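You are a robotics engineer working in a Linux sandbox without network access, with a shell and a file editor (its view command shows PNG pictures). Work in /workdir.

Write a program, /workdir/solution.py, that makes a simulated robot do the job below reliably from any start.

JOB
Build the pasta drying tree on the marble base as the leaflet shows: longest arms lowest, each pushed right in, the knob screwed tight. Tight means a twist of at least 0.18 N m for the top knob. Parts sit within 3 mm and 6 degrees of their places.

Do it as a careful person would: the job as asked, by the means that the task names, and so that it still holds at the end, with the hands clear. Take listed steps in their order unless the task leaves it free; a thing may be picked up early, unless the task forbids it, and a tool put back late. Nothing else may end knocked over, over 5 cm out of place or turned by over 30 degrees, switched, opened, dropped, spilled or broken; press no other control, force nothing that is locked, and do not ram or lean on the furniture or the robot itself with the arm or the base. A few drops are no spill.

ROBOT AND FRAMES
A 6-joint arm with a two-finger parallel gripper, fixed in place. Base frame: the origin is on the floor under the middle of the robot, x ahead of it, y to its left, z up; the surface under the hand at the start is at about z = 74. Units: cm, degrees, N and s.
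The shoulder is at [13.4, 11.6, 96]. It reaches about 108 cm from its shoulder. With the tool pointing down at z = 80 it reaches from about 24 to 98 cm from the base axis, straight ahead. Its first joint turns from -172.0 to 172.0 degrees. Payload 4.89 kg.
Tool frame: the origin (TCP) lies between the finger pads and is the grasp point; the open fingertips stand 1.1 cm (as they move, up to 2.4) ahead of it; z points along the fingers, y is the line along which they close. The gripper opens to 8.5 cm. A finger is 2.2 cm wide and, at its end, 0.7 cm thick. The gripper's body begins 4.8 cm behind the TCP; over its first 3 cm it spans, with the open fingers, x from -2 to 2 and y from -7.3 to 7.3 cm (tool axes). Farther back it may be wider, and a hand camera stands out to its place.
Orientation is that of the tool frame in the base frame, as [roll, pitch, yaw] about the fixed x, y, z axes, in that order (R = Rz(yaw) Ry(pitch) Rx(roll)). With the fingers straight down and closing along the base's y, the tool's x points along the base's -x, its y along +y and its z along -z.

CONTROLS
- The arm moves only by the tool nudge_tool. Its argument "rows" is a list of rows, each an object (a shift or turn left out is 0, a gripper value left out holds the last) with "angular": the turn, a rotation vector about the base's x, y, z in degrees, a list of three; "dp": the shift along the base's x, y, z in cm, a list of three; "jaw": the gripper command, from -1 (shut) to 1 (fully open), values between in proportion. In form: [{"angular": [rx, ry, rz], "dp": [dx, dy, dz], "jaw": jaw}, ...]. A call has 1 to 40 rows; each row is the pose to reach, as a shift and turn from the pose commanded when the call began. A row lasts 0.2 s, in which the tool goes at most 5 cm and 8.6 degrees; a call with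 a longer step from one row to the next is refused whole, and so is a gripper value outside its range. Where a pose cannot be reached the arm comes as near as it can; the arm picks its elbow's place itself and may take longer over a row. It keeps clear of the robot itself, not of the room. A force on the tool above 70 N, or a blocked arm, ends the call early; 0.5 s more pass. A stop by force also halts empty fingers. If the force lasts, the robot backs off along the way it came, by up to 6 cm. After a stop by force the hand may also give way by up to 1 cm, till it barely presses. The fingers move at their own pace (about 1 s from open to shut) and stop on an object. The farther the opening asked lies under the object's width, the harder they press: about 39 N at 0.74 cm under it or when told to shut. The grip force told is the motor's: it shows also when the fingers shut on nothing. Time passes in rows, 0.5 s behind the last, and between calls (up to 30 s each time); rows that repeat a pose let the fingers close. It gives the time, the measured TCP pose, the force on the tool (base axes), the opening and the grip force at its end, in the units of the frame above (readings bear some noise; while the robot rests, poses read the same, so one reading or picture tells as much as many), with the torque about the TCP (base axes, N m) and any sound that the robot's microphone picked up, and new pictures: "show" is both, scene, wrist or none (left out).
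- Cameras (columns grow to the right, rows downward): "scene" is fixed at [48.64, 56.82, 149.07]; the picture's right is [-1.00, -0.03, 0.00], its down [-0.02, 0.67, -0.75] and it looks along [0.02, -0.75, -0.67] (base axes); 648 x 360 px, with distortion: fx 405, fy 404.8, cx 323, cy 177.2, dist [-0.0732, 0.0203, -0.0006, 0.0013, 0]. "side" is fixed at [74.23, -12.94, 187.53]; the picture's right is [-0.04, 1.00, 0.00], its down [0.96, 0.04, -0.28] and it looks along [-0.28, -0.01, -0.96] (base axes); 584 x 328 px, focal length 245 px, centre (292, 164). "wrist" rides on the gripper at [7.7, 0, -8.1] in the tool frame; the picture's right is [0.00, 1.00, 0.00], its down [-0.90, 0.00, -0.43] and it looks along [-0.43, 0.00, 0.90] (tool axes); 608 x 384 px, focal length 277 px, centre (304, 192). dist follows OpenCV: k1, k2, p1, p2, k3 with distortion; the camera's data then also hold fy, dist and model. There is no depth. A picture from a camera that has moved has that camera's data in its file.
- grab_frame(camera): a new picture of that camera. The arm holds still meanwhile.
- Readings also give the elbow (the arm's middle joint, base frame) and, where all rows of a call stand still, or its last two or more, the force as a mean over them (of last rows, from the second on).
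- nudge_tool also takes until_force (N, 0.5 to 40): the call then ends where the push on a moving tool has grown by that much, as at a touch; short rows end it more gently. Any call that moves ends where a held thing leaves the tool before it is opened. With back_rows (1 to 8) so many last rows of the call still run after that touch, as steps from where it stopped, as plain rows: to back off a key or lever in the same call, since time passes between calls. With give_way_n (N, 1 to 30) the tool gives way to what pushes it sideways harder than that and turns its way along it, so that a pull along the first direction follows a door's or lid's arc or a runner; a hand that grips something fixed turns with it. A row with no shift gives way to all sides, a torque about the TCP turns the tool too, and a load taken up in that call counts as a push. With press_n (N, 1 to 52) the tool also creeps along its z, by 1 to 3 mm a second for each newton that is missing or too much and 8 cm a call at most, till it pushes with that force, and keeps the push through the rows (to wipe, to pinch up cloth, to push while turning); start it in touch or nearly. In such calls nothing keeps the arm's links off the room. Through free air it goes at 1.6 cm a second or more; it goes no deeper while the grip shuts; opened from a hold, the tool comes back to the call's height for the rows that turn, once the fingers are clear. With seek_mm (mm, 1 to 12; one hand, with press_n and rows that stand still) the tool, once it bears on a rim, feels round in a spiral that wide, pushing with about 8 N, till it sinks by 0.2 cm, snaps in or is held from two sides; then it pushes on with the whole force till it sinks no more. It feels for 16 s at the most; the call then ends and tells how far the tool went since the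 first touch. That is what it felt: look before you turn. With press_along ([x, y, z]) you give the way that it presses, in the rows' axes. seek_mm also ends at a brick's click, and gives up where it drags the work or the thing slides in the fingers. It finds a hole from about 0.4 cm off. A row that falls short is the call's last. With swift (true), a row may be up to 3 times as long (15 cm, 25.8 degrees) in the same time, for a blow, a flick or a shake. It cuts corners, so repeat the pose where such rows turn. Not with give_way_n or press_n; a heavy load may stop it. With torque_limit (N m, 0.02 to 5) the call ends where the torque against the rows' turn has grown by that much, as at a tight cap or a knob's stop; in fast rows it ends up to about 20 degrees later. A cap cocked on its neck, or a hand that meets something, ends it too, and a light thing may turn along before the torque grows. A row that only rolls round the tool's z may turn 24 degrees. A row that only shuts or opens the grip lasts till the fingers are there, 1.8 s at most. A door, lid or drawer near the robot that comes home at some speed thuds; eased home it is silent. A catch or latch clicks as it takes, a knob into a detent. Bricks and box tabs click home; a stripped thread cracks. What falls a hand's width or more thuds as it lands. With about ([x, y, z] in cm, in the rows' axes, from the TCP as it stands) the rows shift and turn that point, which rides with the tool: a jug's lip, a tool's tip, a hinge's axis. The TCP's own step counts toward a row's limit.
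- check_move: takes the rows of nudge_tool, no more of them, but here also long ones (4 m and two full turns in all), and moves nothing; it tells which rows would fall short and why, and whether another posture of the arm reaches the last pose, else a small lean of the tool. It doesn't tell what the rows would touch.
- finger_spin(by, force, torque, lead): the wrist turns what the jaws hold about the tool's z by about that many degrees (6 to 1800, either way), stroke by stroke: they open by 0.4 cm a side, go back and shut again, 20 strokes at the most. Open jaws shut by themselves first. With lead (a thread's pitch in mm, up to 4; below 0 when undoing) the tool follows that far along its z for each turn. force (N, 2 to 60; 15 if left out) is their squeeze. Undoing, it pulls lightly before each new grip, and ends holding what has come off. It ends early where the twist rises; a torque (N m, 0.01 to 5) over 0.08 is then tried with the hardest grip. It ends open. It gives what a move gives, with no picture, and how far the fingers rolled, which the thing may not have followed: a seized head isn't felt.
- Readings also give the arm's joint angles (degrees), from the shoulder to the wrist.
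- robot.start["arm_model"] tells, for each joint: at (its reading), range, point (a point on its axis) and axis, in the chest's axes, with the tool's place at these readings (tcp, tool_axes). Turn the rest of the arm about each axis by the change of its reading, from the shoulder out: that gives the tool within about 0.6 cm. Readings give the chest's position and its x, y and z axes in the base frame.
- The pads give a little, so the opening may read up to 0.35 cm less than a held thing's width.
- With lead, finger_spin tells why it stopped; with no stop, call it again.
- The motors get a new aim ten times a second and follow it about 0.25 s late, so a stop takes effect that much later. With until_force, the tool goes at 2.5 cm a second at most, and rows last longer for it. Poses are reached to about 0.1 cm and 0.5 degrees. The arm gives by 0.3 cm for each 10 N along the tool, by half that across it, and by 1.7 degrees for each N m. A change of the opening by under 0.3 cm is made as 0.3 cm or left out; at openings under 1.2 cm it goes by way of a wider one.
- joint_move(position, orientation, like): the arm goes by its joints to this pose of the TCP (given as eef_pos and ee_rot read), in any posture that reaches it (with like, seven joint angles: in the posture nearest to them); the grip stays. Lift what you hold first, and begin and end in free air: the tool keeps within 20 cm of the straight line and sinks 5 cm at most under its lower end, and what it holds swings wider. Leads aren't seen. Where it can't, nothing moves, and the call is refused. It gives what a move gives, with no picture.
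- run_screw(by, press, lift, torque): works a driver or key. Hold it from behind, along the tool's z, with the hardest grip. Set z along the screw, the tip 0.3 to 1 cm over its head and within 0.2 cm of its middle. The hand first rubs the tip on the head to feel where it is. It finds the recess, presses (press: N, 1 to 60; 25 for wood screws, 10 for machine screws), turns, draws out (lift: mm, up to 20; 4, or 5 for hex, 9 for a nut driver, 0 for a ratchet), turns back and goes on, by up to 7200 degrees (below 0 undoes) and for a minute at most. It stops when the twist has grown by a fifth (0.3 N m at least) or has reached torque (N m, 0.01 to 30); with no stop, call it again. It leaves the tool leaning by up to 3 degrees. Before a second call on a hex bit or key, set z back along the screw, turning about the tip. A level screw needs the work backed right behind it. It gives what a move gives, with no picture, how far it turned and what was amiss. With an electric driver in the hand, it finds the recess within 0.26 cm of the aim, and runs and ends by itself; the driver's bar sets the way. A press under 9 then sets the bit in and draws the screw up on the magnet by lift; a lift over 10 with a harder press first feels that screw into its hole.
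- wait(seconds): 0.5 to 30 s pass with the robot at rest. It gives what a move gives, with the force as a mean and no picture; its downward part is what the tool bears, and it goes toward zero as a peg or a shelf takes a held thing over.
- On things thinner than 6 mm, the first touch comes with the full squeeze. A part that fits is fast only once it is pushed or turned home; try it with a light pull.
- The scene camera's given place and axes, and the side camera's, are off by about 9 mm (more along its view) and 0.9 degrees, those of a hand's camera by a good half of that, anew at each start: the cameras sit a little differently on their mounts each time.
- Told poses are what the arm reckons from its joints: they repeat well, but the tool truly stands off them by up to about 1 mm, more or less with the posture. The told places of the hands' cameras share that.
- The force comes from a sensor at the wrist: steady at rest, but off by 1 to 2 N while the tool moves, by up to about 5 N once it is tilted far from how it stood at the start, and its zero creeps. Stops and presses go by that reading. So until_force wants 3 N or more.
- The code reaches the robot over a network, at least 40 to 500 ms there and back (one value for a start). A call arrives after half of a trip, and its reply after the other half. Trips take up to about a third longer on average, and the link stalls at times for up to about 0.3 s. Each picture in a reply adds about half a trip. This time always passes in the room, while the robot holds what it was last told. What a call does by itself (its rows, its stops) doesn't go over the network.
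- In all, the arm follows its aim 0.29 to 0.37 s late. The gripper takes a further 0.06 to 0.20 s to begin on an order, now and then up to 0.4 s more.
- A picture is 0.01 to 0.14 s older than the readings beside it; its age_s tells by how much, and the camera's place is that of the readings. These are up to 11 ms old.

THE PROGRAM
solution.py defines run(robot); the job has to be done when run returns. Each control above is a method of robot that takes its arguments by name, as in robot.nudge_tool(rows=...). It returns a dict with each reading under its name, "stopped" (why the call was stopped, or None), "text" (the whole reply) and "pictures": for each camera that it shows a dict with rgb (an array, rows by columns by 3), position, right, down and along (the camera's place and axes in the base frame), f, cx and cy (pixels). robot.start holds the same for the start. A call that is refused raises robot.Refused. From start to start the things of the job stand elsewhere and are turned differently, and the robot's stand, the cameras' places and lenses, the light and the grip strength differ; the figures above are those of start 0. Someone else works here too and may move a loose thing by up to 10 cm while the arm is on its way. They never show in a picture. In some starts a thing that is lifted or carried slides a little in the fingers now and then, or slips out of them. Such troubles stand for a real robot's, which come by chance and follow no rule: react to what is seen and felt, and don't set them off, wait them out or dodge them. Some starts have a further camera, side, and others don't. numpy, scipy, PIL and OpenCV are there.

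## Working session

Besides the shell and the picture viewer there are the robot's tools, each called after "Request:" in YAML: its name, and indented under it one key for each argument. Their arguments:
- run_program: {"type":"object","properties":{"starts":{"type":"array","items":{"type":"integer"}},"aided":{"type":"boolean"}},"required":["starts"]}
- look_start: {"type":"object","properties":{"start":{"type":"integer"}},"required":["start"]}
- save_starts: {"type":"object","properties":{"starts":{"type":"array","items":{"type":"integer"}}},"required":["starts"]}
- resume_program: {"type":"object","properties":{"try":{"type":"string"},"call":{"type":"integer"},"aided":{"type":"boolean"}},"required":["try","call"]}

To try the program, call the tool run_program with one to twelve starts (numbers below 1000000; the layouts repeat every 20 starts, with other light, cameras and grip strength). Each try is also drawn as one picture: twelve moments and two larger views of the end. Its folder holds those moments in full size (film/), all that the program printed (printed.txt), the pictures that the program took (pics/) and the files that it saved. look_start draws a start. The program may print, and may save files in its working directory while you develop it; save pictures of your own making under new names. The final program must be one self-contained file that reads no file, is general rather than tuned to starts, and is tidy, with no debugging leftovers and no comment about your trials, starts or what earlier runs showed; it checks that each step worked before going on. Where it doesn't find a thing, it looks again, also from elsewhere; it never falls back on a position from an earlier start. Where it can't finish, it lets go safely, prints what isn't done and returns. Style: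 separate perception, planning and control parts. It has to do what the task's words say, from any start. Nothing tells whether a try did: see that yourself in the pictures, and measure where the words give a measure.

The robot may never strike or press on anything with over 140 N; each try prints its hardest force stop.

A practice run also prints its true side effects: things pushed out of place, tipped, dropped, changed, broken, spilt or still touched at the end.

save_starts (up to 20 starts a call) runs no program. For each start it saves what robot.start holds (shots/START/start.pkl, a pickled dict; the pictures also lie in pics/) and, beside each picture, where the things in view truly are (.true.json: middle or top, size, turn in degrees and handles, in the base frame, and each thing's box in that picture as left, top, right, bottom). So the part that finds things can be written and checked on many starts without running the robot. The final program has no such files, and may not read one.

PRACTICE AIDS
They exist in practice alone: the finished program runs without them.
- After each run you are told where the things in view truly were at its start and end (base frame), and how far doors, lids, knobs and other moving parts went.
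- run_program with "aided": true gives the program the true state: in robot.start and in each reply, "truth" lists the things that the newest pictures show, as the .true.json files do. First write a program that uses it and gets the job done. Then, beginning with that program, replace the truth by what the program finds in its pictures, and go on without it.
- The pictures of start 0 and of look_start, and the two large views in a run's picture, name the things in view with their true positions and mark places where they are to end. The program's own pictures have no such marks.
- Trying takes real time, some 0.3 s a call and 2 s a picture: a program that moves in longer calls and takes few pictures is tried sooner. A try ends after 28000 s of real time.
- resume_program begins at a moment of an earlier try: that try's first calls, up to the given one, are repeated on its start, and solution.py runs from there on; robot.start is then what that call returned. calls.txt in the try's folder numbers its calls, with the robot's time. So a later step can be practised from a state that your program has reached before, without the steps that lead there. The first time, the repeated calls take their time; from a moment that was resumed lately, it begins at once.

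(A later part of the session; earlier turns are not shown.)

```bash
cd /workdir && cat src/a2b_fit.py src/a2c_find.py
```

```text
# ---- Fitting a shape to the edges in pictures ----

FLANK, RIM, HOLE = range(3)  # sorts of edges: the long sides of an arm, all other outlines, and mouths of holes


def contour(kind, eye):
    """Samples of the edges that a shape shows to an eye in its own frame.

    Rows of point, tangent, direction away from the wood, and the sort of edge."""
    spacing = max(0.1, np.linalg.norm(eye) / 90)
    (radii, levels), steps = kind.profile.T, np.diff(kind.profile, axis=0)
    normals = np.r_[[(0, -1)], unit(steps[:, ::-1] * (1, -1)), [(0, 1)]]
    found = []

    def add(points, tangents, outward, sort):
        points, tangents, outward = np.broadcast_arrays(points, tangents, outward)
        found.append(np.c_[points, tangents, outward, np.full(len(points), sort)])

    for radius, level, below, above in zip(radii, levels, normals, normals[1:]):
        out = heading(np.linspace(0, 360, int(6.3 * radius / spacing) + 12, endpoint=False))
        points = radius * out + level * UP
        lower, upper = (dot(n[0] * out + n[1] * UP, eye - points) for n in (below, above))
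        edge = lower * upper < 0
        if below[0] * above[1] > below[1] * above[0]:
            add(points[edge], np.cross(UP, out[edge]), (below + above)[0] * out[edge] + (below + above)[1] * UP, RIM)
    for (radius, level), step, normal in zip(kind.profile, steps, normals[1:]):
        cosine = (radius - normal[1] / normal[0] * (eye[2] - level)) / (np.hypot(*eye[:2]) + 1e-9)
        count = int(np.linalg.norm(step) / spacing)
        if abs(cosine) < 1 and count:
            for out in heading(azimuth(eye) + np.degrees(np.arccos(cosine)) * np.array([1, -1])):
                along = step[0] * out + step[1] * UP
                shares = (np.arange(count)[:, None] + 0.5) / count
                add(radius * out + level * UP + shares * along, along, normal[0] * out + normal[1] * UP,
                    FLANK if kind.family == "arm" else RIM)

    end = np.sign(eye[2]) * levels[-1] * UP
    out = heading(np.arange(0, 360, 15.0))
    if abs(unit(eye - end)[2]) > 0.4 and kind.family == "sleeve":
        add(end - 0.1 * unit(end) + ROUND_BORE / 2 * out, np.cross(UP, out), -out, HOLE)
    if abs(unit(eye - end)[2]) > 0.4 and kind.family == "hub":
        for face in out[::6]:
            along = np.cross(UP, face)
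            shares = np.linspace(-0.3, 0.3, int(3 / spacing))[:, None]
            add(end + SQUARE_BORE / 2 * face + shares * along, along, -face, HOLE)
    for axis in heading(np.array(kind.sockets)):
        if unit(eye - kind.radius * axis) @ axis > 0.15:
            spokes = out[:, :1] * np.cross(UP, axis) + out[:, 1:2] * UP
            depth = np.sqrt(kind.radius ** 2 - (SOCKET_WIDTH / 2 * out[:, :1]) ** 2)
            add(depth * axis + SOCKET_WIDTH / 2 * spokes, np.cross(axis, spokes), -spokes, HOLE)

    samples = np.vstack(found)
    sight = samples[:, None, :3] + np.geomspace(0.2, 8, 16)[:, None] * unit(eye - samples[:, :3])[:, None]
    inside = np.interp(sight[..., 2], levels, radii, left=0, right=0) - np.hypot(sight[..., 0], sight[..., 1])
    return samples[inside.max(1) < 0.03]


def behind_fingers(view, points):
    """Which points the fingers hide, or come close to hiding."""
    local, eye = (place(inverse(view.tool), each) for each in (points, view.camera[:3, 3]))
    x, y, z = np.moveaxis(local[:, None] + np.linspace(0, 0.9, 90)[:, None] * (eye - local)[:, None], -1, 0)
    gap, back = view.opening / 2, fingertip(view.opening) - z
    pads = (np.abs(x) < 1.25) & (np.abs(np.abs(y) - gap - 0.6) < 0.85) & (back > -0.1) & (back < 4)
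    links = (np.abs(x) < 2.0) & (np.abs(y) < 7.5) & (back > 3.7) & ((np.abs(y) > gap - 0.6) | (z < -3.9))
    return (pads | links).any(1)


def in_sight(view, points, screens):
    """Which points the picture shows. The screens are solids that may hide them."""
    seen = view.shows(view.project(points)) & ~behind_fingers(view, points)
    for screen in screens:
        seen &= ~screen.hides(points, view.camera[:3, 3])
    return seen


def find_edges(view, pixels, normals, wooden, darkening, reach):
    """Along each normal: how far off the best edge lies, and its weight from 0 to 1.

    An edge may lead from wood to something else if wooden is set, and from bright to dark where darkening is."""
    steps = np.arange(-reach - 3, reach + 3.1, 0.5)
    rgb = view.colours(pixels[:, None] + steps[:, None] * normals[:, None])
    warm, bright = warmth(rgb) - view.hand_camera.cast, brightness(rgb)
    wood = np.maximum(ramp(warm, 0.12, 0.3), ramp(rgb[..., 0], 195, 240))
    inner, outer, steps = np.s_[:, 1:-9], np.s_[:, 9:-1], steps[5:-5]
    darker = bright[inner] - bright[outer]
    stands_out = np.maximum(warm[inner] - warm[outer], 0) * 2 + 0.7 * darker * (1 - ramp(warm[outer], 0.3, 0.6))
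    stands_out = np.maximum(stands_out, np.maximum(1.5 * (warm[inner] - warm[outer]), 0.3 * np.abs(darker)))
    likely = np.maximum(darkening[:, None] * 1.5 * darker, wooden * stands_out * wood[inner])
    slope = np.linalg.norm(rgb[:, 6:-4] - rgb[:, 4:-6], axis=-1)
    before, here, after = slope[:, :-2], slope[:, 1:-1], slope[:, 2:]
    score = np.tanh(2 * likely[:, 1:-1]) * np.tanh(here / 20) * ((here >= before) & (here > after))
    best = np.arange(len(pixels)), np.argmax(score * np.exp(-0.5 * (steps[1:-1] / reach) ** 2), 1)
    vertex = 0.25 * (before - after)[best] / np.minimum((before - 2 * here + after)[best], -1e-6)
    return steps[1:-1][best[1]] + np.clip(vertex, -0.25, 0.25), np.maximum(score[best], 0)


@dataclass
class Fit:
    pose: np.ndarray
    support: np.ndarray  # for each sort of edge, the share that the pictures bear out; NaN if none is in view

    @property
    def outer(self):
        """The lesser support of flanks and rims."""
        return np.nan_to_num(np.fmin(self.support[FLANK], self.support[RIM]))

    @property
    def overall(self):
        return np.nansum(self.support) / max(np.isfinite(self.support).sum(), 1)


def fit(kind, guess, views, spread, reaches=(8, 5, 3, 2, 2), held=False, screens=()):
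    """Refines the pose of a shape; spread is how sure the guess is, along and about its own axes.

    A held shape's pose is in the tool frame."""
    change = np.zeros(7)  # the last entry: by how many pixels blur swells the outline
    prior = 1 / np.r_[spread, 0.3]
    for reach in reaches:
        slopes, gaps, weights, sorts = [], [], [], []
        for view in views:
            frame = (view.tool if held else np.eye(4)) @ nudged(guess, change[:6])
            samples = contour(kind, place(inverse(frame), view.camera[:3, 3]))
            points = place(frame, samples[:, :3])
            seen = in_sight(view, points, screens)
            if not seen.any():
                continue
            local, tangents, outward, sort = np.split(samples[seen], (3, 6, 9), 1)
            pixels = view.project(points[seen])
            along, away = (view.project(place(frame, local + 0.01 * d)) - pixels for d in (tangents, outward))
            normals = unit(along[:, ::-1] * (1, -1) + 1e-12)
            normals *= np.where(dot(normals, away) < 0, -1, 1)[:, None]
            stone = kind is MARBLE
            gap, weight = find_edges(view, pixels, normals, not stone, (sort[:, 0] == HOLE) | stone, reach)
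            moves = [dot(view.project(place(nudged(frame, d), local)) - pixels, normals) for d in np.eye(6) / 100]
            slopes.append(np.c_[100 * np.transpose(moves), sort != HOLE])
            gaps.append(gap - change[6] * (sort[:, 0] != HOLE))
            weights.append(weight)
            sorts.append(sort[:, 0])
        if not slopes:
            return Fit(guess, np.full(3, np.nan))
        slopes, gaps, weights, sorts = map(np.concatenate, (slopes, gaps, weights, sorts))
        step = np.zeros(7)
        for scale in (reach / 2, reach / 3, reach / 4, reach / 4):
            trust = weights / (1 + ((gaps - slopes @ step) / scale) ** 2)
            step = np.linalg.solve(slopes.T * trust @ slopes + np.diag(prior ** 2),
                                   slopes.T @ (trust * gaps) - prior ** 2 * change)
        change += step
    agree = (np.abs(gaps - slopes @ step) < 1.2) & (weights > 0.15)
    return Fit(nudged(guess, change[:6]),
               np.array([agree[sorts == sort].mean() if (sorts == sort).sum() > 4 else np.nan for sort in range(3)]))


def fit_held(kind, guess, views):
    """The pose in the tool frame of a part that was gripped at the guess, and may have slid or tipped since."""
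    spread, least = (0.2, 0.2, 0.2, 0.3, 0.3, 6), 0.4
    if kind.family == "arm":
        # The camera can hardly tell an arm's height, so the height is kept unless the tip is clearly off.
        found = fit(kind, guess, views, (0.01, 0.1, 0.15, 0.7, 0.05, 0.1), (5, 3, 2, 2), held=True)
        if found.outer > 0.6 and abs(offset(guess, found.pose)[2]) < 0.12:
            return found.pose
        spread, least = (0.15, 0.1, 0.04, 0.7, 1.0, 0.1), 0.65
    up, pads = UP @ views[-1].tool[:3, :3], pose((fingertip(2 * kind.radius) - 1) * UP)
    slender, fits = kind.length > 5 * kind.radius, []
    for slide, tip in product((0, 0.3, 0.6, 1.0), (0, 3, -3, 7, -7, 12, -12) if slender else [0]):
        start = shifted(pads @ pose(0, turn(0, tip, 0)) @ inverse(pads) @ guess, -slide * up)
        found = fit(kind, start, views, spread, (5, 3, 2, 2), held=True)
        fits.append((found.overall - 0.1 * slide - 0.015 * abs(tip), found))
        if fits[0][0] > 0.85:
            break
    found = max(fits, key=lambda each: each[0])[1]
    return found.pose if found.outer > least else guess


def fit_resting(part, views, screens, reaches, askew=False):
    """Fits a part that stands, lies level or, if that is allowed, lies askew. A hub's yaw need not be known."""
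    kind, guess = part.kind, part.pose
    if askew:
        found = fit(kind, guess, views, (0.5, 0.5, 0.5, 3, 3, 0.1), reaches, screens=screens)
        usual = [height for height in (RACK_HEIGHT, kind.radius) if abs(found.pose[2, 3] - TABLE - height) < 0.25]
        if not usual or abs(found.pose[2, 2]) > 0.03:
            return found
        guess, reaches = levelled(found.pose, TABLE + usual[0]), (3, 2, 2)
    spread = (0.5, 0.5, 0.05, 0.1, 0.1, 10) if part.stands else (0.02, 0.4, 0.5, 3, 0.1, 0.1)
    found = fit(kind, guess, views, spread, reaches, screens=screens)
    if kind.family == "hub" and found.outer > 0.5 and not found.support[HOLE] > 0.8:
        turned = [fit(kind, found.pose @ upright(0, yaw), views, spread, (4, 3, 2, 2), screens=screens)
                  for yaw in range(0, 90, 15)]
        found = max(turned, key=lambda each: np.nansum(each.support))
    return found


def looks_right(part, views, screens):
    """Whether an arm is pale and even all along, which tells it from the rails and ledges of a rack."""
    if part.kind not in ARMS:
        return True
    half, looks = part.kind.length / 2, []
    axis = place(part.pose, np.arange(0.4 - half, half - 0.3, 0.4)[:, None] * UP)
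    for view in views:
        points = axis[in_sight(view, axis, screens)]
        if len(points) > 8:
            across = unit(np.cross(part.pose[:3, 2], view.camera[:3, 3] - part.centre))
            rgb = view.colours(view.project(points + np.array([0, -0.9, 0.9])[:, None, None] * across))
            warm, bright = warmth(rgb) - view.hand_camera.cast, brightness(rgb)
            stands_out = ((bright[0] > bright[1:] + 0.03) | (warm[1:] < 0.15)).all(0)
            uneven = np.percentile(np.abs(bright[0, 2:] - bright[0, :-2]), 75)
            looks.append((0.58 - np.median(warm[0]), 0.13 - uneven, stands_out.mean() - 0.55))
    return bool(looks) and np.median(looks, 0).min() > 0


def fit_marble(guess, views, screens=()):
    return fit(MARBLE, guess, views, (1, 1, 0.05, 0.1, 0.1, 0.1), screens=screens)


def marble_has_stayed(site, views):
    found = fit_marble(site.marble.pose, views, site.tree()[1:])
    return found.outer > 0.4 and np.linalg.norm(offset(site.marble.pose, found.pose)[:2]) < 0.25


def fit_on_rod(site, part, views):
    """Fits a sleeve or hub that has just been built in."""
    return fit(part.kind, site.rod @ part.pose, views, (0.05, 0.05, 0.1, 0.1, 0.1, 3), screens=site.tree(part)[1:])


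def fit_hub(site, hub, views, screens):
    """Fits a hub that is built in; it has some play round the rod."""
    fits = []
    for yaw in (0, 5, -5, 10, -10):
        guess = site.rod @ hub.pose @ upright(0, yaw)
        fits.append(fit(hub.kind, guess, views, (0.1, 0.1, 0.08, 0.2, 0.2, 2), screens=site.tree(hub)[1:] + screens))
        if fits[-1].support[HOLE] > 0.6:
            return fits[-1]
    return fits[0]


def sagging(kind, seat, lack):
    """The pose of an arm that hangs in its socket and lacks this much to its seat."""
    mouth = place(seat, (kind.length / 2 - SOCKET_DEPTH) * UP)
    droop = DROOP * SOCKET_DEPTH / (SOCKET_DEPTH - np.clip(lack, 0, 1.3))
    return pose(mouth, turn(*droop * np.cross(seat[:3, 2], UP))) @ pose(-mouth) @ backed(seat, lack)


def fit_in_socket(site, part, views):
    """Fits an arm that is built in."""
    fits, screens = [], site.tree(part)[1:]
    for lack, yaw in product((0, 0.5, 1.0), (0, 2, -2, 4.5, -4.5)):
        guess = sagging(part.kind, site.rod @ upright(0, yaw) @ part.pose, lack)
        found = fit(part.kind, guess, views, (0.1, 0.2, 0.3, 1, 0.5, 0.1), (6, 4, 3, 2, 2), screens=screens)
        fits.append((found.overall - 0.1 * lack - 0.01 * abs(yaw), found))
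        if fits[-1][0] > 0.85:
            break
    return max(fits, key=lambda each: each[0])[1]


# ---- Finding things in a survey ----

CELL = 0.25
Layer = namedtuple("Layer", "wood bright warm red grey")


class TopView:
    """Several pictures laid over one another on level planes, cell by cell."""

    def __init__(self, views, frame, half_sizes, screens=()):
        self.views, self.frame, self.screens = views, frame, screens
        self.x, self.y = np.meshgrid(*[np.arange(-half, half, CELL) for half in half_sizes])
        self.maps, self.layers = [], {}
        for view in views:
            hand, cast = view.hand_mask(12), view.hand_camera.cast
            warm, bright = warmth(view.smooth) - cast, brightness(view.smooth)
            grey = (warm > -0.1) & (warm < 0.3) & ~hand
            grey[:, :120] = grey[:, -120:] = False
            bright -= np.percentile(bright[grey], 30) if grey.any() else 0
            red = np.log((view.smooth[..., 0] + 8) / (view.smooth[..., 1] + 8)) - cast / 2
            ground = cv2.morphologyEx(np.where(hand, 0, bright), cv2.MORPH_OPEN, np.ones((45, 45)))
            tint, glare = ramp(warm, 0.0, 0.12), ramp(view.smooth[..., 0], 215, 240)
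            wood = np.max([ramp(warm, 0.18, 0.32), ramp(bright - ground, 0.15, 0.4) * np.maximum(tint, glare),
                           tint * glare], 0)
            maps = np.float32(np.dstack([wood, bright, warm, red]))
            maps[hand] = np.nan
            self.maps.append(maps)

    def cells(self, height):
        return place(self.frame, np.dstack([self.x, self.y, np.full_like(self.x, height)]))

    def layer(self, height):
        """How the cells look at this height above the table, to the pictures that show them."""
        if height not in self.layers:
            cells, total, count, least = self.cells(height), 0, 0, np.nan
            for view, maps in zip(self.views, self.maps):
                seen = cv2.remap(maps, np.float32(view.project(cells)), None, cv2.INTER_LINEAR,
                                 borderValue=(np.nan,) * 4)
                shown = np.isfinite(seen[..., 0])
                for screen in self.screens:
                    shown[shown] = ~screen.hides(cells[shown], view.camera[:3, 3])
                grey = (np.abs(seen[..., 1] + 0.07) < 0.53) & (np.abs(seen[..., 2] - 0.1) < 0.2)
                total = total + np.where(shown[..., None], np.dstack([seen, 2 * np.float32(grey) - 1]), 0)
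                count, least = count + shown, np.fmin(least, np.where(shown, seen[..., 0], np.nan))
            wood, *others = np.float32(np.moveaxis(total, -1, 0) / np.maximum(count, 1))
            self.layers[height] = Layer(np.float32(np.nan_to_num(least) + wood ** 2) / 2, *others)
        return self.layers[height]

    def point(self, index, height):
        return place(self.frame, [self.x.flat[index], self.y.flat[index], height])

    def pick(self, image, local):
        """The image's values at points in this view's own frame."""
        column, row = (np.clip(np.rint((local[..., i] - axis.flat[0]) / CELL).astype(int), 0, image.shape[1 - i] - 1)
                       for i, axis in enumerate((self.x, self.y)))
        return image[row, column]

    def within(self, solid, margin):
        """The cells that lie within the margin of a solid, at the height of its middle."""
        return solid.distance(self.cells(solid.frame[2, 3] - self.frame[2, 3])) < margin


def ring_mean(image, inner, outer):
    reach = np.arange(-int(outer / CELL), int(outer / CELL) + 1) * CELL
    radius = np.hypot(reach, reach[:, None])
    kernel = np.float32((radius >= inner) & (radius <= outer))
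    return cv2.filter2D(np.float32(image), -1, kernel / kernel.sum())


def find_marble(top):
    """The pose of the white disc that is brighter than the table all round."""
    layer = top.layer(MARBLE.length)
    white = cv2.GaussianBlur(np.minimum(layer.bright, 0.7), (0, 0), 1.5)
    steps = [np.minimum(np.roll(white, inner, (0, 1)) - np.roll(white, outer, (0, 1)), 0.3)
             for out in heading(np.arange(0, 360, 15))[:, :2] / CELL
             for inner, outer in [np.rint([out * (MARBLE.radius - 0.8), out * (MARBLE.radius + 1.5)]).astype(int)]]
    score = np.mean(steps, 0) - ring_mean(np.abs(layer.warm), 0, MARBLE.radius - 1)
    return upright(top.point(score.argmax(), MARBLE.length / 2)) if score.max() > 0.1 else None


def find_leaflet(top):
    """The leaflet's frame, from the bright edges of its sheet; the top view's x points away from the robot."""
    heights = (0.0, 4.0, 9.0, 14.0)
    layers = [cv2.GaussianBlur(top.layer(height).bright, (0, 0), 1.0) for height in heights]
    half = LEAFLET_WIDTH / 2
    edge = [(0, (0, y), (1, 0)) for y in np.linspace(2 - half, half - 2, 12)]
    edge += [(level, (height * LEAFLET_DEPTH / LEAFLET_HEIGHT, side * half), (0, -side))
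             for level, height in enumerate(heights) for side in (1, -1) if level]

    def score(places, reach):
        ahead, left = heading(places[:, 2])[:, :2], heading(places[:, 2] + 90)[:, :2]
        total = 0
        for level, (x, y), (dx, dy) in edge:
            inside, outside = (top.pick(layers[level], places[:, :2] + (x + d * dx) * ahead + (y + d * dy) * left)
                               for d in (reach, -reach))
            total += np.clip(inside - outside, -0.3, 0.3)
        return total / len(edge)

    places = box_corners(top.x[0, ::5], top.y[::5, 0], np.arange(-60, 61, 3))
    best = places[score(places, 1.3).argmax()]
    places = best + box_corners(*[np.arange(-2, 2.1, 0.25)] * 2, np.arange(-4, 4.1, 0.5))
    scores = score(places, 0.5)
    x, y, yaw = places[scores.argmax()]
    return top.frame @ upright((x, y, 0), yaw) if scores.max() > 0.12 else None


def find_table(top):
    """The table as a slab with its x pointing away from the robot: the rectangle that holds the most grey."""
    votes = np.pad(top.layer(0.0).grey[1:-1, 1:-1], 1, constant_values=-1)
    reach, found = np.arange(-90, 90, 0.5), []
    for yaw in np.arange(-45.0, 45.0):
        turned = top.pick(votes, reach[:, None, None] * heading(yaw) + reach[:, None] * heading(yaw + 90))
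        score = cv2.blur(turned, (int(2 * TABLE_WIDTH), int(2 * TABLE_DEPTH)))
        found.append((score.max(), yaw, *reach[list(np.unravel_index(score.argmax(), score.shape))]))
    _, yaw, x, y = max(found)
    return Solid(top.frame @ upright(0, yaw) @ pose((x, y, -2)), (TABLE_DEPTH / 2, TABLE_WIDTH / 2, 2.0))


def peaks(score, least, count):
    """The flat indices of the highest local maxima."""
    found = np.flatnonzero((score > least) & (score == cv2.dilate(score, np.ones((9, 9)))))
    return found[np.argsort(-score.flat[found])][:count]


def standing_candidates(top, kind, allowed):
    """Places where an upright sleeve, hub or knob may be, as (score, part)."""
    height = 2.6 if kind is KNOB else kind.length
    wood, red, foot = top.layer(height).wood, top.layer(height).red, top.layer(1.0).wood
    score = np.minimum(ring_mean(wood, 0.8, kind.radius - 0.25), ring_mean(foot, 0, kind.radius - 0.3) + 0.2)
    score -= ring_mean(wood, kind.radius + 0.3, kind.radius + 1.0)
    score -= ramp(ring_mean(red, 0.8, kind.radius - 0.4), *((0.24, 0.14) if kind.dark else (0.22, 0.32)))
    return [(score.flat[index], Part(kind, upright(top.point(index, kind.length / 2))))
            for index in peaks(np.float32(score * allowed), 0.25, 6)]


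def lying_candidates(top, kind, height, allowed):
    """Places where a level arm, sleeve or knob may have its axis at this height, as (score, part)."""
    layer = top.layer(height)
    body, looks = layer.wood * (ramp(layer.warm, 0.75, 0.6) if kind in ARMS else 1), np.dstack(layer[:3])
    rows, columns = np.indices(body.shape, np.float32)
    steps = np.arange(-kind.length / 2 - 1.4, kind.length / 2 + 1.5, 0.1)
    best, yaws = np.zeros((2, *body.shape), np.float32)
    for yaw in np.arange(0, 180, 2.0 if kind in ARMS else 10.0):
        along, across = heading(yaw)[:2] / CELL, heading(yaw + 90)[:2] * (kind.radius + 0.4) / CELL
        flanks = [cv2.remap(looks, np.float32(columns + side * across[0]), np.float32(rows + side * across[1]),
                            cv2.INTER_LINEAR) for side in (-1, 1)]
        woodier, brighter, warmer = np.moveaxis(looks - flanks, -1, 0)
        contrast = (brighter + 0.7 * np.abs(warmer) if kind in ARMS else woodier).min(0)
        ridge = np.float32(body * ramp(contrast, 0.0, 0.25) - 0.45)
        kernel, cells = np.zeros((81, 81), np.float32), np.rint(40 + steps[:, None] * along).astype(int)
        np.add.at(kernel, (cells[:, 1], cells[:, 0]), np.where(np.abs(steps) < kind.length / 2, 0.1, -0.1))
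        score = cv2.filter2D(ridge, -1, kernel) / (0.55 * kind.length + 1.26)
        yaws[score > best] = yaw + azimuth(top.frame[:3, 0])
        best = np.maximum(best, score)
    return [(best.flat[index], Part(kind, lying(top.point(index, height), yaws.flat[index] + end)))
            for index in peaks(best * allowed, 0.3, 20) for end in ((0, 180) if kind is KNOB else [0])]


def find_racks(top, parts, allowed):
    """Low boxes over the wide patches of wood that are no parts."""
    wood = (top.layer(0.5).wood > 0.5) & allowed
    for part in parts:
        if part.kind.family != "arm":
            wood &= ~top.within(part.solid(), 0.7)
    wood = cv2.morphologyEx(np.uint8(wood), cv2.MORPH_CLOSE, np.ones((3, 3)))
    wood = cv2.morphologyEx(wood, cv2.MORPH_OPEN, cv2.getStructuringElement(cv2.MORPH_ELLIPSE, (17, 17)))
    racks = []
    for outline in cv2.findContours(wood, cv2.RETR_EXTERNAL, cv2.CHAIN_APPROX_NONE)[0]:
        (x, y), (length, width), yaw = cv2.minAreaRect(outline)
        frame = top.frame @ upright((top.x.flat[0] + x * CELL, top.y.flat[0] + y * CELL, 0), yaw)
        racks.append(Solid(frame, (length * CELL / 2 + 0.3, width * CELL / 2 + 0.3, RACK_HEIGHT)))
    return racks


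def overlap(one, other):
    line = place(one.pose, np.linspace(-0.5, 0.5, 20)[:, None] * one.kind.length * UP)
    return np.mean(other.solid().distance(line) < 0.3) > 0.2


def confirmed(top, candidates, kinds, known, askew):
    """The known parts and the best candidates that the pictures bear out, as many of each kind as are listed."""
    ranked, parts = [], list(known)
    for score, part in candidates:
        if not any(overlap(part, other) for other in known):
            found = fit_resting(part, top.views, top.screens, (6, 4, 3, 2) if askew else (4, 3, 2), askew)
            merit = (found.outer if part.kind in ARMS else max(found.outer, found.overall)) + score / 2
            part = Part(part.kind, found.pose)
            if found.outer > 0.5 and merit > (0.85 if askew else 1.0) and looks_right(part, top.views, top.screens):
                ranked.append((merit, part))
    for _, part in sorted(ranked, key=lambda each: -each[0]):
        if (part.kind in missing(kinds, parts)
                and not any(overlap(part, other) or overlap(other, part) for other in parts)):
            parts.append(part)
    return parts


def missing(kinds, parts):
    """The kinds of which there are fewer parts than are listed."""
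    return [kind for kind in dict.fromkeys(kinds) if sum(part.kind is kind for part in parts) < kinds.count(kind)]


def find_parts(top, kinds, allowed, expected):
    """The loose parts of these kinds: first those that are as expected or as laid out, then those that have fallen."""
    candidates = [(0.9, part) for part in expected]
    for kind in missing(kinds, []):
        candidates += (lying_candidates(top, kind, RACK_HEIGHT, allowed) if kind in ARMS
                       else standing_candidates(top, kind, allowed))
    parts, candidates = confirmed(top, candidates, kinds, [], False), []
    for kind in missing(kinds, parts):
        heights = (0.5, 1.3, RACK_HEIGHT, 2.9) if kind in ARMS else [kind.radius] * (kind.family != "hub")
        candidates += [each for height in heights for each in lying_candidates(top, kind, height, allowed)]
    return confirmed(top, candidates, kinds, parts, True)
```

```bash
cd /workdir && cat dev/rec.py && cat dev/lg.py && cat dev/x.py | head -50 && ls dev && ls | head -50 && cat src/a2bb_rod.py
```

```text
# ---------------- development harness ----------------
import pickle, time, sys, traceback
np.set_printoptions(precision=3, suppress=True, linewidth=170)
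_REC = None
def _plain(x):
    if isinstance(x, Kind): return x.name
    if isinstance(x, Part): return ('Part', x.kind.name, x.pose.copy())
    if isinstance(x, Solid): return ('Solid', x.frame, tuple(x.half))
    if isinstance(x, Fit): return ('Fit', x.pose, x.support)
    if isinstance(x, Plan): return ('Plan', _plain(x.part), x.pick, x.grip, x.put, x.cost)
    if isinstance(x, View): return ('View', x.call)
    if isinstance(x, Site): return dict(table=_plain(x.table), leaflet=x.leaflet, rod=x.rod, loose=_plain(x.loose), racks=_plain(x.racks), built=_plain(x.built))
    if isinstance(x, (list, tuple)): return [_plain(y) for y in x]
    if isinstance(x, dict): return {k: _plain(y) for k, y in x.items()}
    return x if isinstance(x, (np.ndarray, float, int, str, bool, np.generic, type(None))) else None
class Rec:
    def __init__(s, robot):
        s.r = robot; s.start = robot.start; s.Refused = robot.Refused; s.log = [('start', {}, robot.start)]; s.notes = []; s.depth = 0
    def __getattr__(s, name):
        f = getattr(s.r, name)
        def call(**kw):
            try: r = f(**kw)
            except Exception as e:
                s.log.append((name, kw, {'refused': str(e)})); raise
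            s.log.append((name, kw, r)); return r
        return call
    def save(s): pickle.dump(s.log, open('log.pkl', 'wb')); pickle.dump(s.notes, open('notes.pkl', 'wb'))
def _trace(name):
    f = globals()[name]
    def g(*a, **k):
        args = _plain(a), _plain(k); _REC.depth += 1
        try: r = f(*a, **k)
        finally: _REC.depth -= 1
        if not _REC.depth: _REC.notes.append((len(_REC.log) - 1, name, args, _plain(r)))
        return r
    globals()[name] = g
def _method(cls, name):
    f = getattr(cls, name)
    def g(self, *a, **k):
        sc = getattr(self, 'scout', self); arm = self.arm
        _REC.notes.append((len(_REC.log) - 1, '>' + name, _plain(a), dict(site=_plain(sc.site), held=_plain(arm.held), pose=arm.pose, jaw=arm.jaw, area=sc.area, cam=(arm.hand_camera.error, arm.hand_camera.cast), origin=getattr(self, 'origin', None))))
        try:
            r = f(self, *a, **k); _REC.notes.append((len(_REC.log) - 1, '<' + name, _plain(a), _plain(r))); return r
        except Trouble as e:
            if not hasattr(e, 'noted'): e.noted = 1; _REC.notes.append((len(_REC.log) - 1, '!' + name, str(e), None))
            raise
    setattr(cls, name, g)
_K = {k.name: k for k in LEAFLET_STEPS}
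def _site(d):
    s=Site(Solid(*d['table'][1:]),d['leaflet'],d['rod']);s.loose=[Part(_K[p[1]],p[2]) for p in d['loose']];s.built=[Part(_K[p[1]],p[2]) for p in d['built']];s.racks=[Solid(*r[1:]) for r in d['racks']];return s
def _restore(robot, blob):
    import base64
    d = pickle.loads(base64.b64decode(blob)); robot.start = dict(robot.start, pictures={'scene': dict(position=[0, 0, 150], along=[.6, 0, -.8])})
    b = Builder(robot); b.scout.site = _site(d['site']); b.scout.area = d['area']; b.arm.pose = d['pose']; b.arm.jaw = d['jaw']; b.origin = d.get('origin')
    b.arm.held = d['held'] and Part(_K[d['held'][1]], d['held'][2]); b.arm.hand_camera.error, b.arm.hand_camera.cast = d['cam']
    return b
_init = View.__init__
def _view(s, *a): _init(s, *a); s.call = len(_REC.log) - 1
View.__init__ = _view
for _n in ('fit', 'fit_held', 'fit_rod', 'fit_resting', 'find_parts', 'plan_part', 'plan_staging', 'calibrate', 'find_marble', 'find_leaflet', 'fit_in_socket', 'fit_hub', 'fit_on_rod', 'marble_has_stayed'): _trace(_n)
for _n in ('explore', 'take_stock', 'take', 'put_down', 'thread', 'push_in', 'set_knob', 'tighten', 'step', 'inspect', 'push_home', 'bring_within_reach', 'probe', 'push_on', 'seen_lack', 'slide_down', 'measure_socket'):
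    for _c in (Builder, Scout):
        if hasattr(_c, _n): _method(_c, _n)
_run = run
def run(robot):
    global _REC
    _REC = robot = Rec(robot)
    try: (globals().get('experiment') or _run)(robot)
    except Exception: print(traceback.format_exc()[-900:])
    finally: robot.save()cat: dev/lg.py: No such file or directory
```

```bash
cd /workdir && cat lg.py && cat dev/x.py | cut -c1-200 | head -50 && ls dev && ls | head -60 | tr '\n' ' ' && cat src/a2bb_rod.py && cat lc.py t13.py t14.py
```

```text
from env import *
def notes(r): return pickle.load(open(f'/workdir/runs/{r}/notes.pkl','rb'))
def f3(v,n=2): return ' '.join(f'{x:.{n}f}' for x in np.ravel(v))
def show(r,a=0,b=9999,calls=True):
    L=getlog(r);N=notes(r)
    for i in range(a,min(b+1,len(L))):
        n,k,x=L[i]
        if calls and i:
            o=' '.join(f'{q}={k[q]}' for q in k if q not in('rows','show','press_along'))
            w=k.get('rows',[{}]);d=w[-1].get('dp',(0,0,0))
            if 'refused' in x: print(i,'REFUSED',x['refused'])
            else: print(i,f"{x['time_s']:.0f}s",'look' if k.get('show') else f"{len(w)}r[{f3(d,1)}] {o}",'@',f3(x['eef_pos']),'F',f3(x['force'],1),f"w{x['grip_width']:.2f}",(x['stopped'] or '')[:70])
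        for c,name,args,res in N:
            if c!=i: continue
            if name[0]=='!': print('   ',name,args)
            elif name[0]=='>':
                if name in('>step','>explore','>inspect'): print('   ',name,args[0] if args else '')
            elif name[0]=='<':
                if name in('<probe','<push_on','<seen_lack','<slide_down','<push_home'): print('   ',name,res)
            elif name=='fit': print('   ',name,args[0][0],f3(offset(args[0][1],res[1])),'|',f3(res[2]))
            elif name=='fit_held': print('   ',name,args[0][0],f3(offset(args[0][1],res)))
            elif name in('fit_hub','fit_on_rod','fit_in_socket'): print('   ',name,f3(offset(args[0][0]['rod']@args[0][1][2],res[1])),'|',f3(res[2]))
            elif name=='fit_resting': print('   ',name,f3(offset(args[0][0][2],res[1])),'|',f3(res[2]))
            elif name=='fit_rod': print('   ',name,None if res is None else f3(offset(args[0][0],res)))
            elif name=='find_parts': print('   ',name,len(res),'of',len(args[0][1]))
            elif name.startswith('plan') and i>31: print('   ',name,res and f"tilt {np.degrees(np.arccos(-(res[2]@res[3])[2,2].clip(-1,1))):.0f} roll {np.degrees(np.arcsin((res[4]@res[3])[2,1])):.0f} cost {res[5]:.1f}")
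def cam(r):
    c=[x[3]['cam'] for x in notes(r) if x[1][0]=='>'][-1];return HandCamera(*c)
def view(r,i,L=None):
    x=(L or getlog(r))[i][2];return View(x['pictures']['wrist'],cam(r),x['grip_width'])
K={k.name:k for k in LEAFLET_STEPS}
def mksite(d):
    s=Site(Solid(*d['table'][1:]),d['leaflet'],d['rod']);s.loose=[Part(K[p[1]],p[2]) for p in d['loose']];s.built=[Part(K[p[1]],p[2]) for p in d['built']];s.racks=[Solid(*r[1:]) for r in d['racks']];return s
def blob(r,call,name='>step'):
    import base64
    x=[x for x in notes(r) if x[1]==name and x[0]==call][0];return f"_BLOB={base64.b64encode(pickle.dumps(x[3])).decode()!r}\n_ARGS={base64.b64encode(pickle.dumps(x[2])).decode()!r}\n"
if __name__=='__main__': show(sys.argv[1],*map(int,sys.argv[2:]))
_BLOB='gASVRRIAAAAAAAB9lCiMBHNpdGWUfZQojAV0YWJsZZSMBVNvbGlklIwWbnVtcHkuX2NvcmUubXVsdGlhcnJheZSMDF9yZWNvbnN0cnVjdJSTlIwFbnVtcHmUjAduZGFycmF5lJOUSwCFlEMBYpSHlFKUKEsBSwRLBIaUaAiMBWR0eXBllJOUjAJmOJSJiIeUU
_ARGS='gASVDgEAAAAAAABdlIwWbnVtcHkuX2NvcmUubXVsdGlhcnJheZSMDF9yZWNvbnN0cnVjdJSTlIwFbnVtcHmUjAduZGFycmF5lJOUSwCFlEMBYpSHlFKUKEsBSwRLBIaUaASMBWR0eXBllJOUjAJmOJSJiIeUUpQoSwOMATyUTk5OSv////9K/////0sAdJRii

def experiment(robot):
    import base64
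    b=_restore(robot,_BLOB);arm=b.arm;site=b.site;seat=pickle.loads(base64.b64decode(_ARGS))[0];kind=arm.held.kind
    def true_lack(part):
        T=[t for t in arm.reply.get('truth',[]) if t['name']==kind.name];s=site.rod@part.pose
        if not T: return None
        t=min(T,key=lambda t:np.linalg.norm(t['centre']-s[:3,3]));return np.round([-(t['centre']-s[:3,3])@s[:3,2],t['centre'][2]-s[2,3]],2)
    for n,(short,blind) in enumerate(((.9,False),(.9,True),(.45,True))):
        if n:
            parts=next_choice(site,kind);plan=plan_part(site,parts,arm.pose)
            plan=b.take(plan,lambda seen: plan_part(site,[seen],arm.pose));seat=inverse(site.rod)@plan.put
        part=Part(kind,b.measure_socket(seat));aim=site.rod@part.pose
        b.go(arm.tool_for(entry(kind,site.rod,aim,STAND_OFF)))
        for up,aside in b.PROBES[0]:
            a=shifted(aim,up*UP+aside*np.cross(UP,aim[:3,2]));before=arm.tool_for(backed(a,2.4));arm.move(before)
            if not arm.feel(arm.tool_for(backed(a,short)),.1,3): break
            print('miss',up,aside,-offset(a,arm.load)[2]);arm.move(before)
        site.built.append(part);arm.release(kind)
        lack=b.seen_lack(part,[arm.look()]);print('seen',lack,'true',true_lack(part))
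        for k in range(2):
            grip=plan_regrip(site,part)
            if grip is None: print('no grip');break
            tr=b.push_on(part,grip,0 if blind else np.clip(lack or 0,0,1.2));lack=b.seen_lack(part,[arm.look()])
            print('  travel %.2f'%tr,'seen',lack,'true',true_lack(part))
blob.py
e1.py
e10.py
e11.py
e12.py
e13.py
e2.py
e3.py
e4.py
e5.py
e6.py
e7.py
e8.py
e9.py
lib0.py
rec.py
x.py
NOTES.md dev env.py fake.py lc.py lg.py mk.sh ortho.py ortho2.py pics runs shots solution.py src src_019 start0 t.py t10.py t11.py t12.py t13.py t14.py t15.py t16.py t17.py t18.py t19.py t2.py t20.py t21.py t22.py t3.py t4.py t5.py t6.py t7.py t8.py t9.py t_kin.py t_plan.py tr.py v vw.py 

# ---- The rod: its frame lies on its shoulder, with x across two of its faces ----

def rod_contour(eye):
    """Rows of point and tangent on the edges that the top of the rod shows to an eye in its frame."""
    faces, half = heading(np.arange(0, 360, 90)), ROD_WIDTH / 2
    found = []
    for face, onward in zip(faces, np.roll(faces, -1, 0)):
        found += [np.r_[half * face + share * onward, onward] for share in np.linspace(-0.35, 0.35, 20)]
        if max(eye @ face, eye @ onward) > half:
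            found += [np.r_[0.96 * half * (face + onward) - depth * UP, UP] for depth in np.linspace(0.2, 3.5, 7)]
    found, middle = np.array(found), STUD.length / 2 * UP
    found = found[~Part(STUD, pose(middle)).solid(0.04).hides(found[:, :3], eye)]
    outline = contour(STUD, eye - middle)[:, :6] + np.r_[middle, 0, 0, 0]
    return np.r_[found, outline[outline[:, 2] > 0.4]]


def rod_scores(view, frame, shifts, held):
    """How well the picture's edges fit the rod, for each shift in pixels; 0 if too little of it is in view."""
    samples = rod_contour(place(inverse(frame), view.camera[:3, 3]))
    points = place(frame, samples[:, :3])
    seen = in_sight(view, points, [Solid(view.tool @ held.frame, held.half)] if held else [])
    if seen.mean() < 0.6:
        return np.zeros(len(shifts))
    pixels = view.project(points[seen])
    x, y = unit(view.project(points[seen] + 0.01 * samples[seen, 3:] @ frame[:3, :3].T) - pixels).T
    energy = cv2.remap(view.edge_energy, np.float32(pixels + shifts[:, None]), None, cv2.INTER_LINEAR)
    return np.log1p(np.maximum(dot(energy, np.c_[y * y, -2 * x * y, x * x]), 0) / 30).mean(1)


def fit_rod(guess, views, reach, turns=(0,), held=None):
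    """The rod's frame, within reach of the guess and at about one of these turns from it; None if it isn't there.

    Held is a solid in the tool frame that may hide it."""
    def pixel_shifts(view, frame, shifts):
        return view.project(frame[:3, 3] + shifts) - view.project(frame[:3, 3])

    across = np.arange(-reach, reach + 0.01, 0.04)
    shifts, frames = box_corners(across, across, (-0.08, 0, 0.08)), [guess @ upright(0, yaw) for yaw in turns]
    table = np.array([sum(rod_scores(view, frame, pixel_shifts(view, frame, shifts), held) for view in views)
                      for frame in frames])
    which, shift = np.unravel_index(table.argmax(), table.shape)
    rough = shifted(frames[which], shifts[shift])

    shifts = box_corners(*[np.arange(-3, 3.1, 0.2)] * 2)
    frames = [rough @ upright(0, yaw) for yaw in (np.arange(-8, 8.1, 0.5) if len(turns) > 1 else [0])]
    table = np.array([[rod_scores(view, frame, shifts, held) for view in views] for frame in frames])
    which = table.max(2).sum(1).argmax()
    aside = [rod_scores(view, frames[which], 12 * heading(np.arange(0, 360, 20))[:, :2], held).mean() for view in views]
    clear = [(view, shifts[scores.argmax()]) for view, scores, ground in zip(views, table[which], aside)
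             if scores.max() > ground + 1.0]
    if len(clear) < max(len(views) / 2, min(len(views), 2)):
        return None
    move = least_squares(lambda d: np.concatenate([pixel_shifts(view, rough, d) - seen for view, seen in clear] + [d]),
                         np.zeros(3), loss="soft_l1").x
    return shifted(frames[which], move * (1, 1, 0) + (guess - rough)[2, 3] * UP)
from lg import *
def compact(r):
    L=getlog(r);N=notes(r);line='';out=[]
    def flush():
        nonlocal line
        if line: out.append(line)
        line=''
    ev=sorted([(c,1,i,(name,args,res)) for i,(c,name,args,res) in enumerate(N)]+[(i,0,0,x) for i,x in enumerate(L) if i])
    for c,t,_,e in ev:
        if t==0:
            n,k,x=e
            if 'refused' in x: line+=' REFUSED'
            elif n=='finger_spin': line+=f" spin[{x['fingers rolled']:.0f} {(x['stopped'] or '')[:60]}]"
            elif k.get('seek_mm'): line+=' SEEK'
            elif x['stopped'] and 'changed by as much' not in x['stopped']: line+=f" STOP{c}[{x['stopped'][:60]}]"
            continue
        name,args,res=e
        if name in('>step','>explore','>inspect','>put_down'): flush();line=f"{c} {L[c][2].get('time_s',0):.0f}s {name[1:]} {args[0] if name=='>step' else ''}"
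        elif name[0]=='!': line+=f' !!{c}:{args}'
        elif name=='fit_held':
            o=offset(args[0][1],res);line+=f" H({f3(o[:3])},{o[4]:.1f})"
        elif name=='fit_resting':
            o=offset(args[0][0][2],res[1])
            if np.linalg.norm(o[:3])>.3 or np.nanmin(res[2][:2])<.7: line+=f" L({f3(o[:3],1)}|{f3(res[2],1)})"
        elif name in('fit_hub','fit_on_rod'):
            o=offset(args[0][0]['rod']@args[0][1][2],res[1]);line+=f" F({f3(o[:3])},{o[5]:.1f}|{f3(res[2][1:],1)})"
        elif name=='<probe': line+=' x' if res is None else f' P{res:.2f}'
        elif name=='<seen_lack': line+=' S-' if res is None else f' S{res:.2f}'
        elif name=='<push_on': line+=f' PUSH{res:.2f}'
        elif name=='<push_home' and not res: line+=' DOUBT'
        elif name=='<slide_down' and not res: line+=' UNFELT'
        elif name=='find_parts': line+=f' {len(res)}/{len(args[0][1])}'
    flush();out.append(f'end {len(L)} calls {L[-1][2].get("time_s",0):.0f}s')
    return out
if __name__=='__main__':
    for r in sys.argv[1:]:
        print('==',r)
        for l in compact(r): print(l)
from lg import *
import glob
def surveys(r):
    L=getlog(r);N=notes(r)
    for i,(c,n,a,res) in enumerate(N):
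        if n=='>take_stock':
            found=next(x[3] for x in N[i:] if x[1]=='find_parts');s=mksite(res['site'])
            yield c,[view(r,x[1],L) for x in a[0]],s,res['area'],[Part(K[p[1]],p[2]) for p in found]
def feats(kind,P,V,screens):
    out=[]
    for v in V:
        t=np.arange(-kind.length/2+.4,kind.length/2-.3,.4);pts=place(P,t[:,None]*UP);ok=v.shows(v.project(pts))&~behind_fingers(v,pts)
        for s in screens: ok&=~s.hides(pts,v.camera[:3,3])
        if ok.sum()<12: continue
        side=unit(np.cross(P[:3,2],v.camera[:3,3]-P[:3,3]))
        rgb=v.colours(v.project(pts[ok]+np.array([0,-.9,.9])[:,None,None]*side))
        w=warmth(rgb)-v.hand_camera.cast;b=brightness(rgb)
        out.append((np.median(w[0]),np.percentile(np.abs(b[0,2:]-b[0,:-2]),75),np.mean(((b[0]>b[1:]+.03)|(w[1:]<.15)).all(0)),np.median(w[1:].max(0)-w[0])))
    return np.median(out,0) if out else np.full(4,np.nan)
if __name__=='__main__':
  rows=[]
  for r in sys.argv[1:]:
    first=None
    for c,V,s,area,found in surveys(r):
        first=first or found
        if c>430: break
        top=TopView(V,area,np.add(s.table.half[:2],4),s.screens());allowed=top.within(Solid(area,s.table.half),-1.0)
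        kinds=[k for k in ARMS if k in s.to_do()][-1:]
        for kind in kinds:
          for h in (RACK_HEIGHT,.5,1.3,2.9):
            for score,part in lying_candidates(top,kind,h,allowed):
                if any(overlap(part,o) for o in found if o.kind is not kind): continue
                f=fit_resting(part,V,top.screens,(4,3,2) if h==RACK_HEIGHT else (6,4,3,2),h!=RACK_HEIGHT)
                true=any(o.kind is kind and np.linalg.norm(o.centre-f.pose[:3,3])<3 and abs(o.pose[:3,2]@f.pose[:3,2])>.99 for o in first)
                if true and h!=RACK_HEIGHT: continue
                if true or f.outer>.4: print(r[-3:],c,'T' if true else 'f',h,f3(f.pose[:3,3],1),'score %.2f'%score,f3(f.support[:2]),'|',f3(feats(kind,f.pose,V,top.screens)),flush=True)
from t13 import *
for r in sys.argv[1:]:
    first=None
    for c,V,s,area,found in surveys(r):
        first=first or found
        if c>600: break
        t=time.time();top=TopView(V,area,np.add(s.table.half[:2],4),s.screens());allowed=top.within(Solid(area,s.table.half),-1.0)
        kinds=s.to_do();P=find_parts(top,kinds,allowed,[])
        sc=[min([x for x,q in lying_candidates(top,p.kind,RACK_HEIGHT,allowed) if np.linalg.norm(q.centre-p.centre)<1][:1] or [0]) for p in P if p.kind is SHORT_ARM]
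        new=[(p.kind.name,f3(p.centre,1)) for p in P if not any(o.kind is p.kind and np.linalg.norm(o.centre-p.centre)<1 for o in first)]
        print(r[-3:],c,len(P),'of',len(kinds),f3(sc),new,len(find_racks(top,P,allowed)),'%.0fs'%(time.time()-t),flush=True)
```

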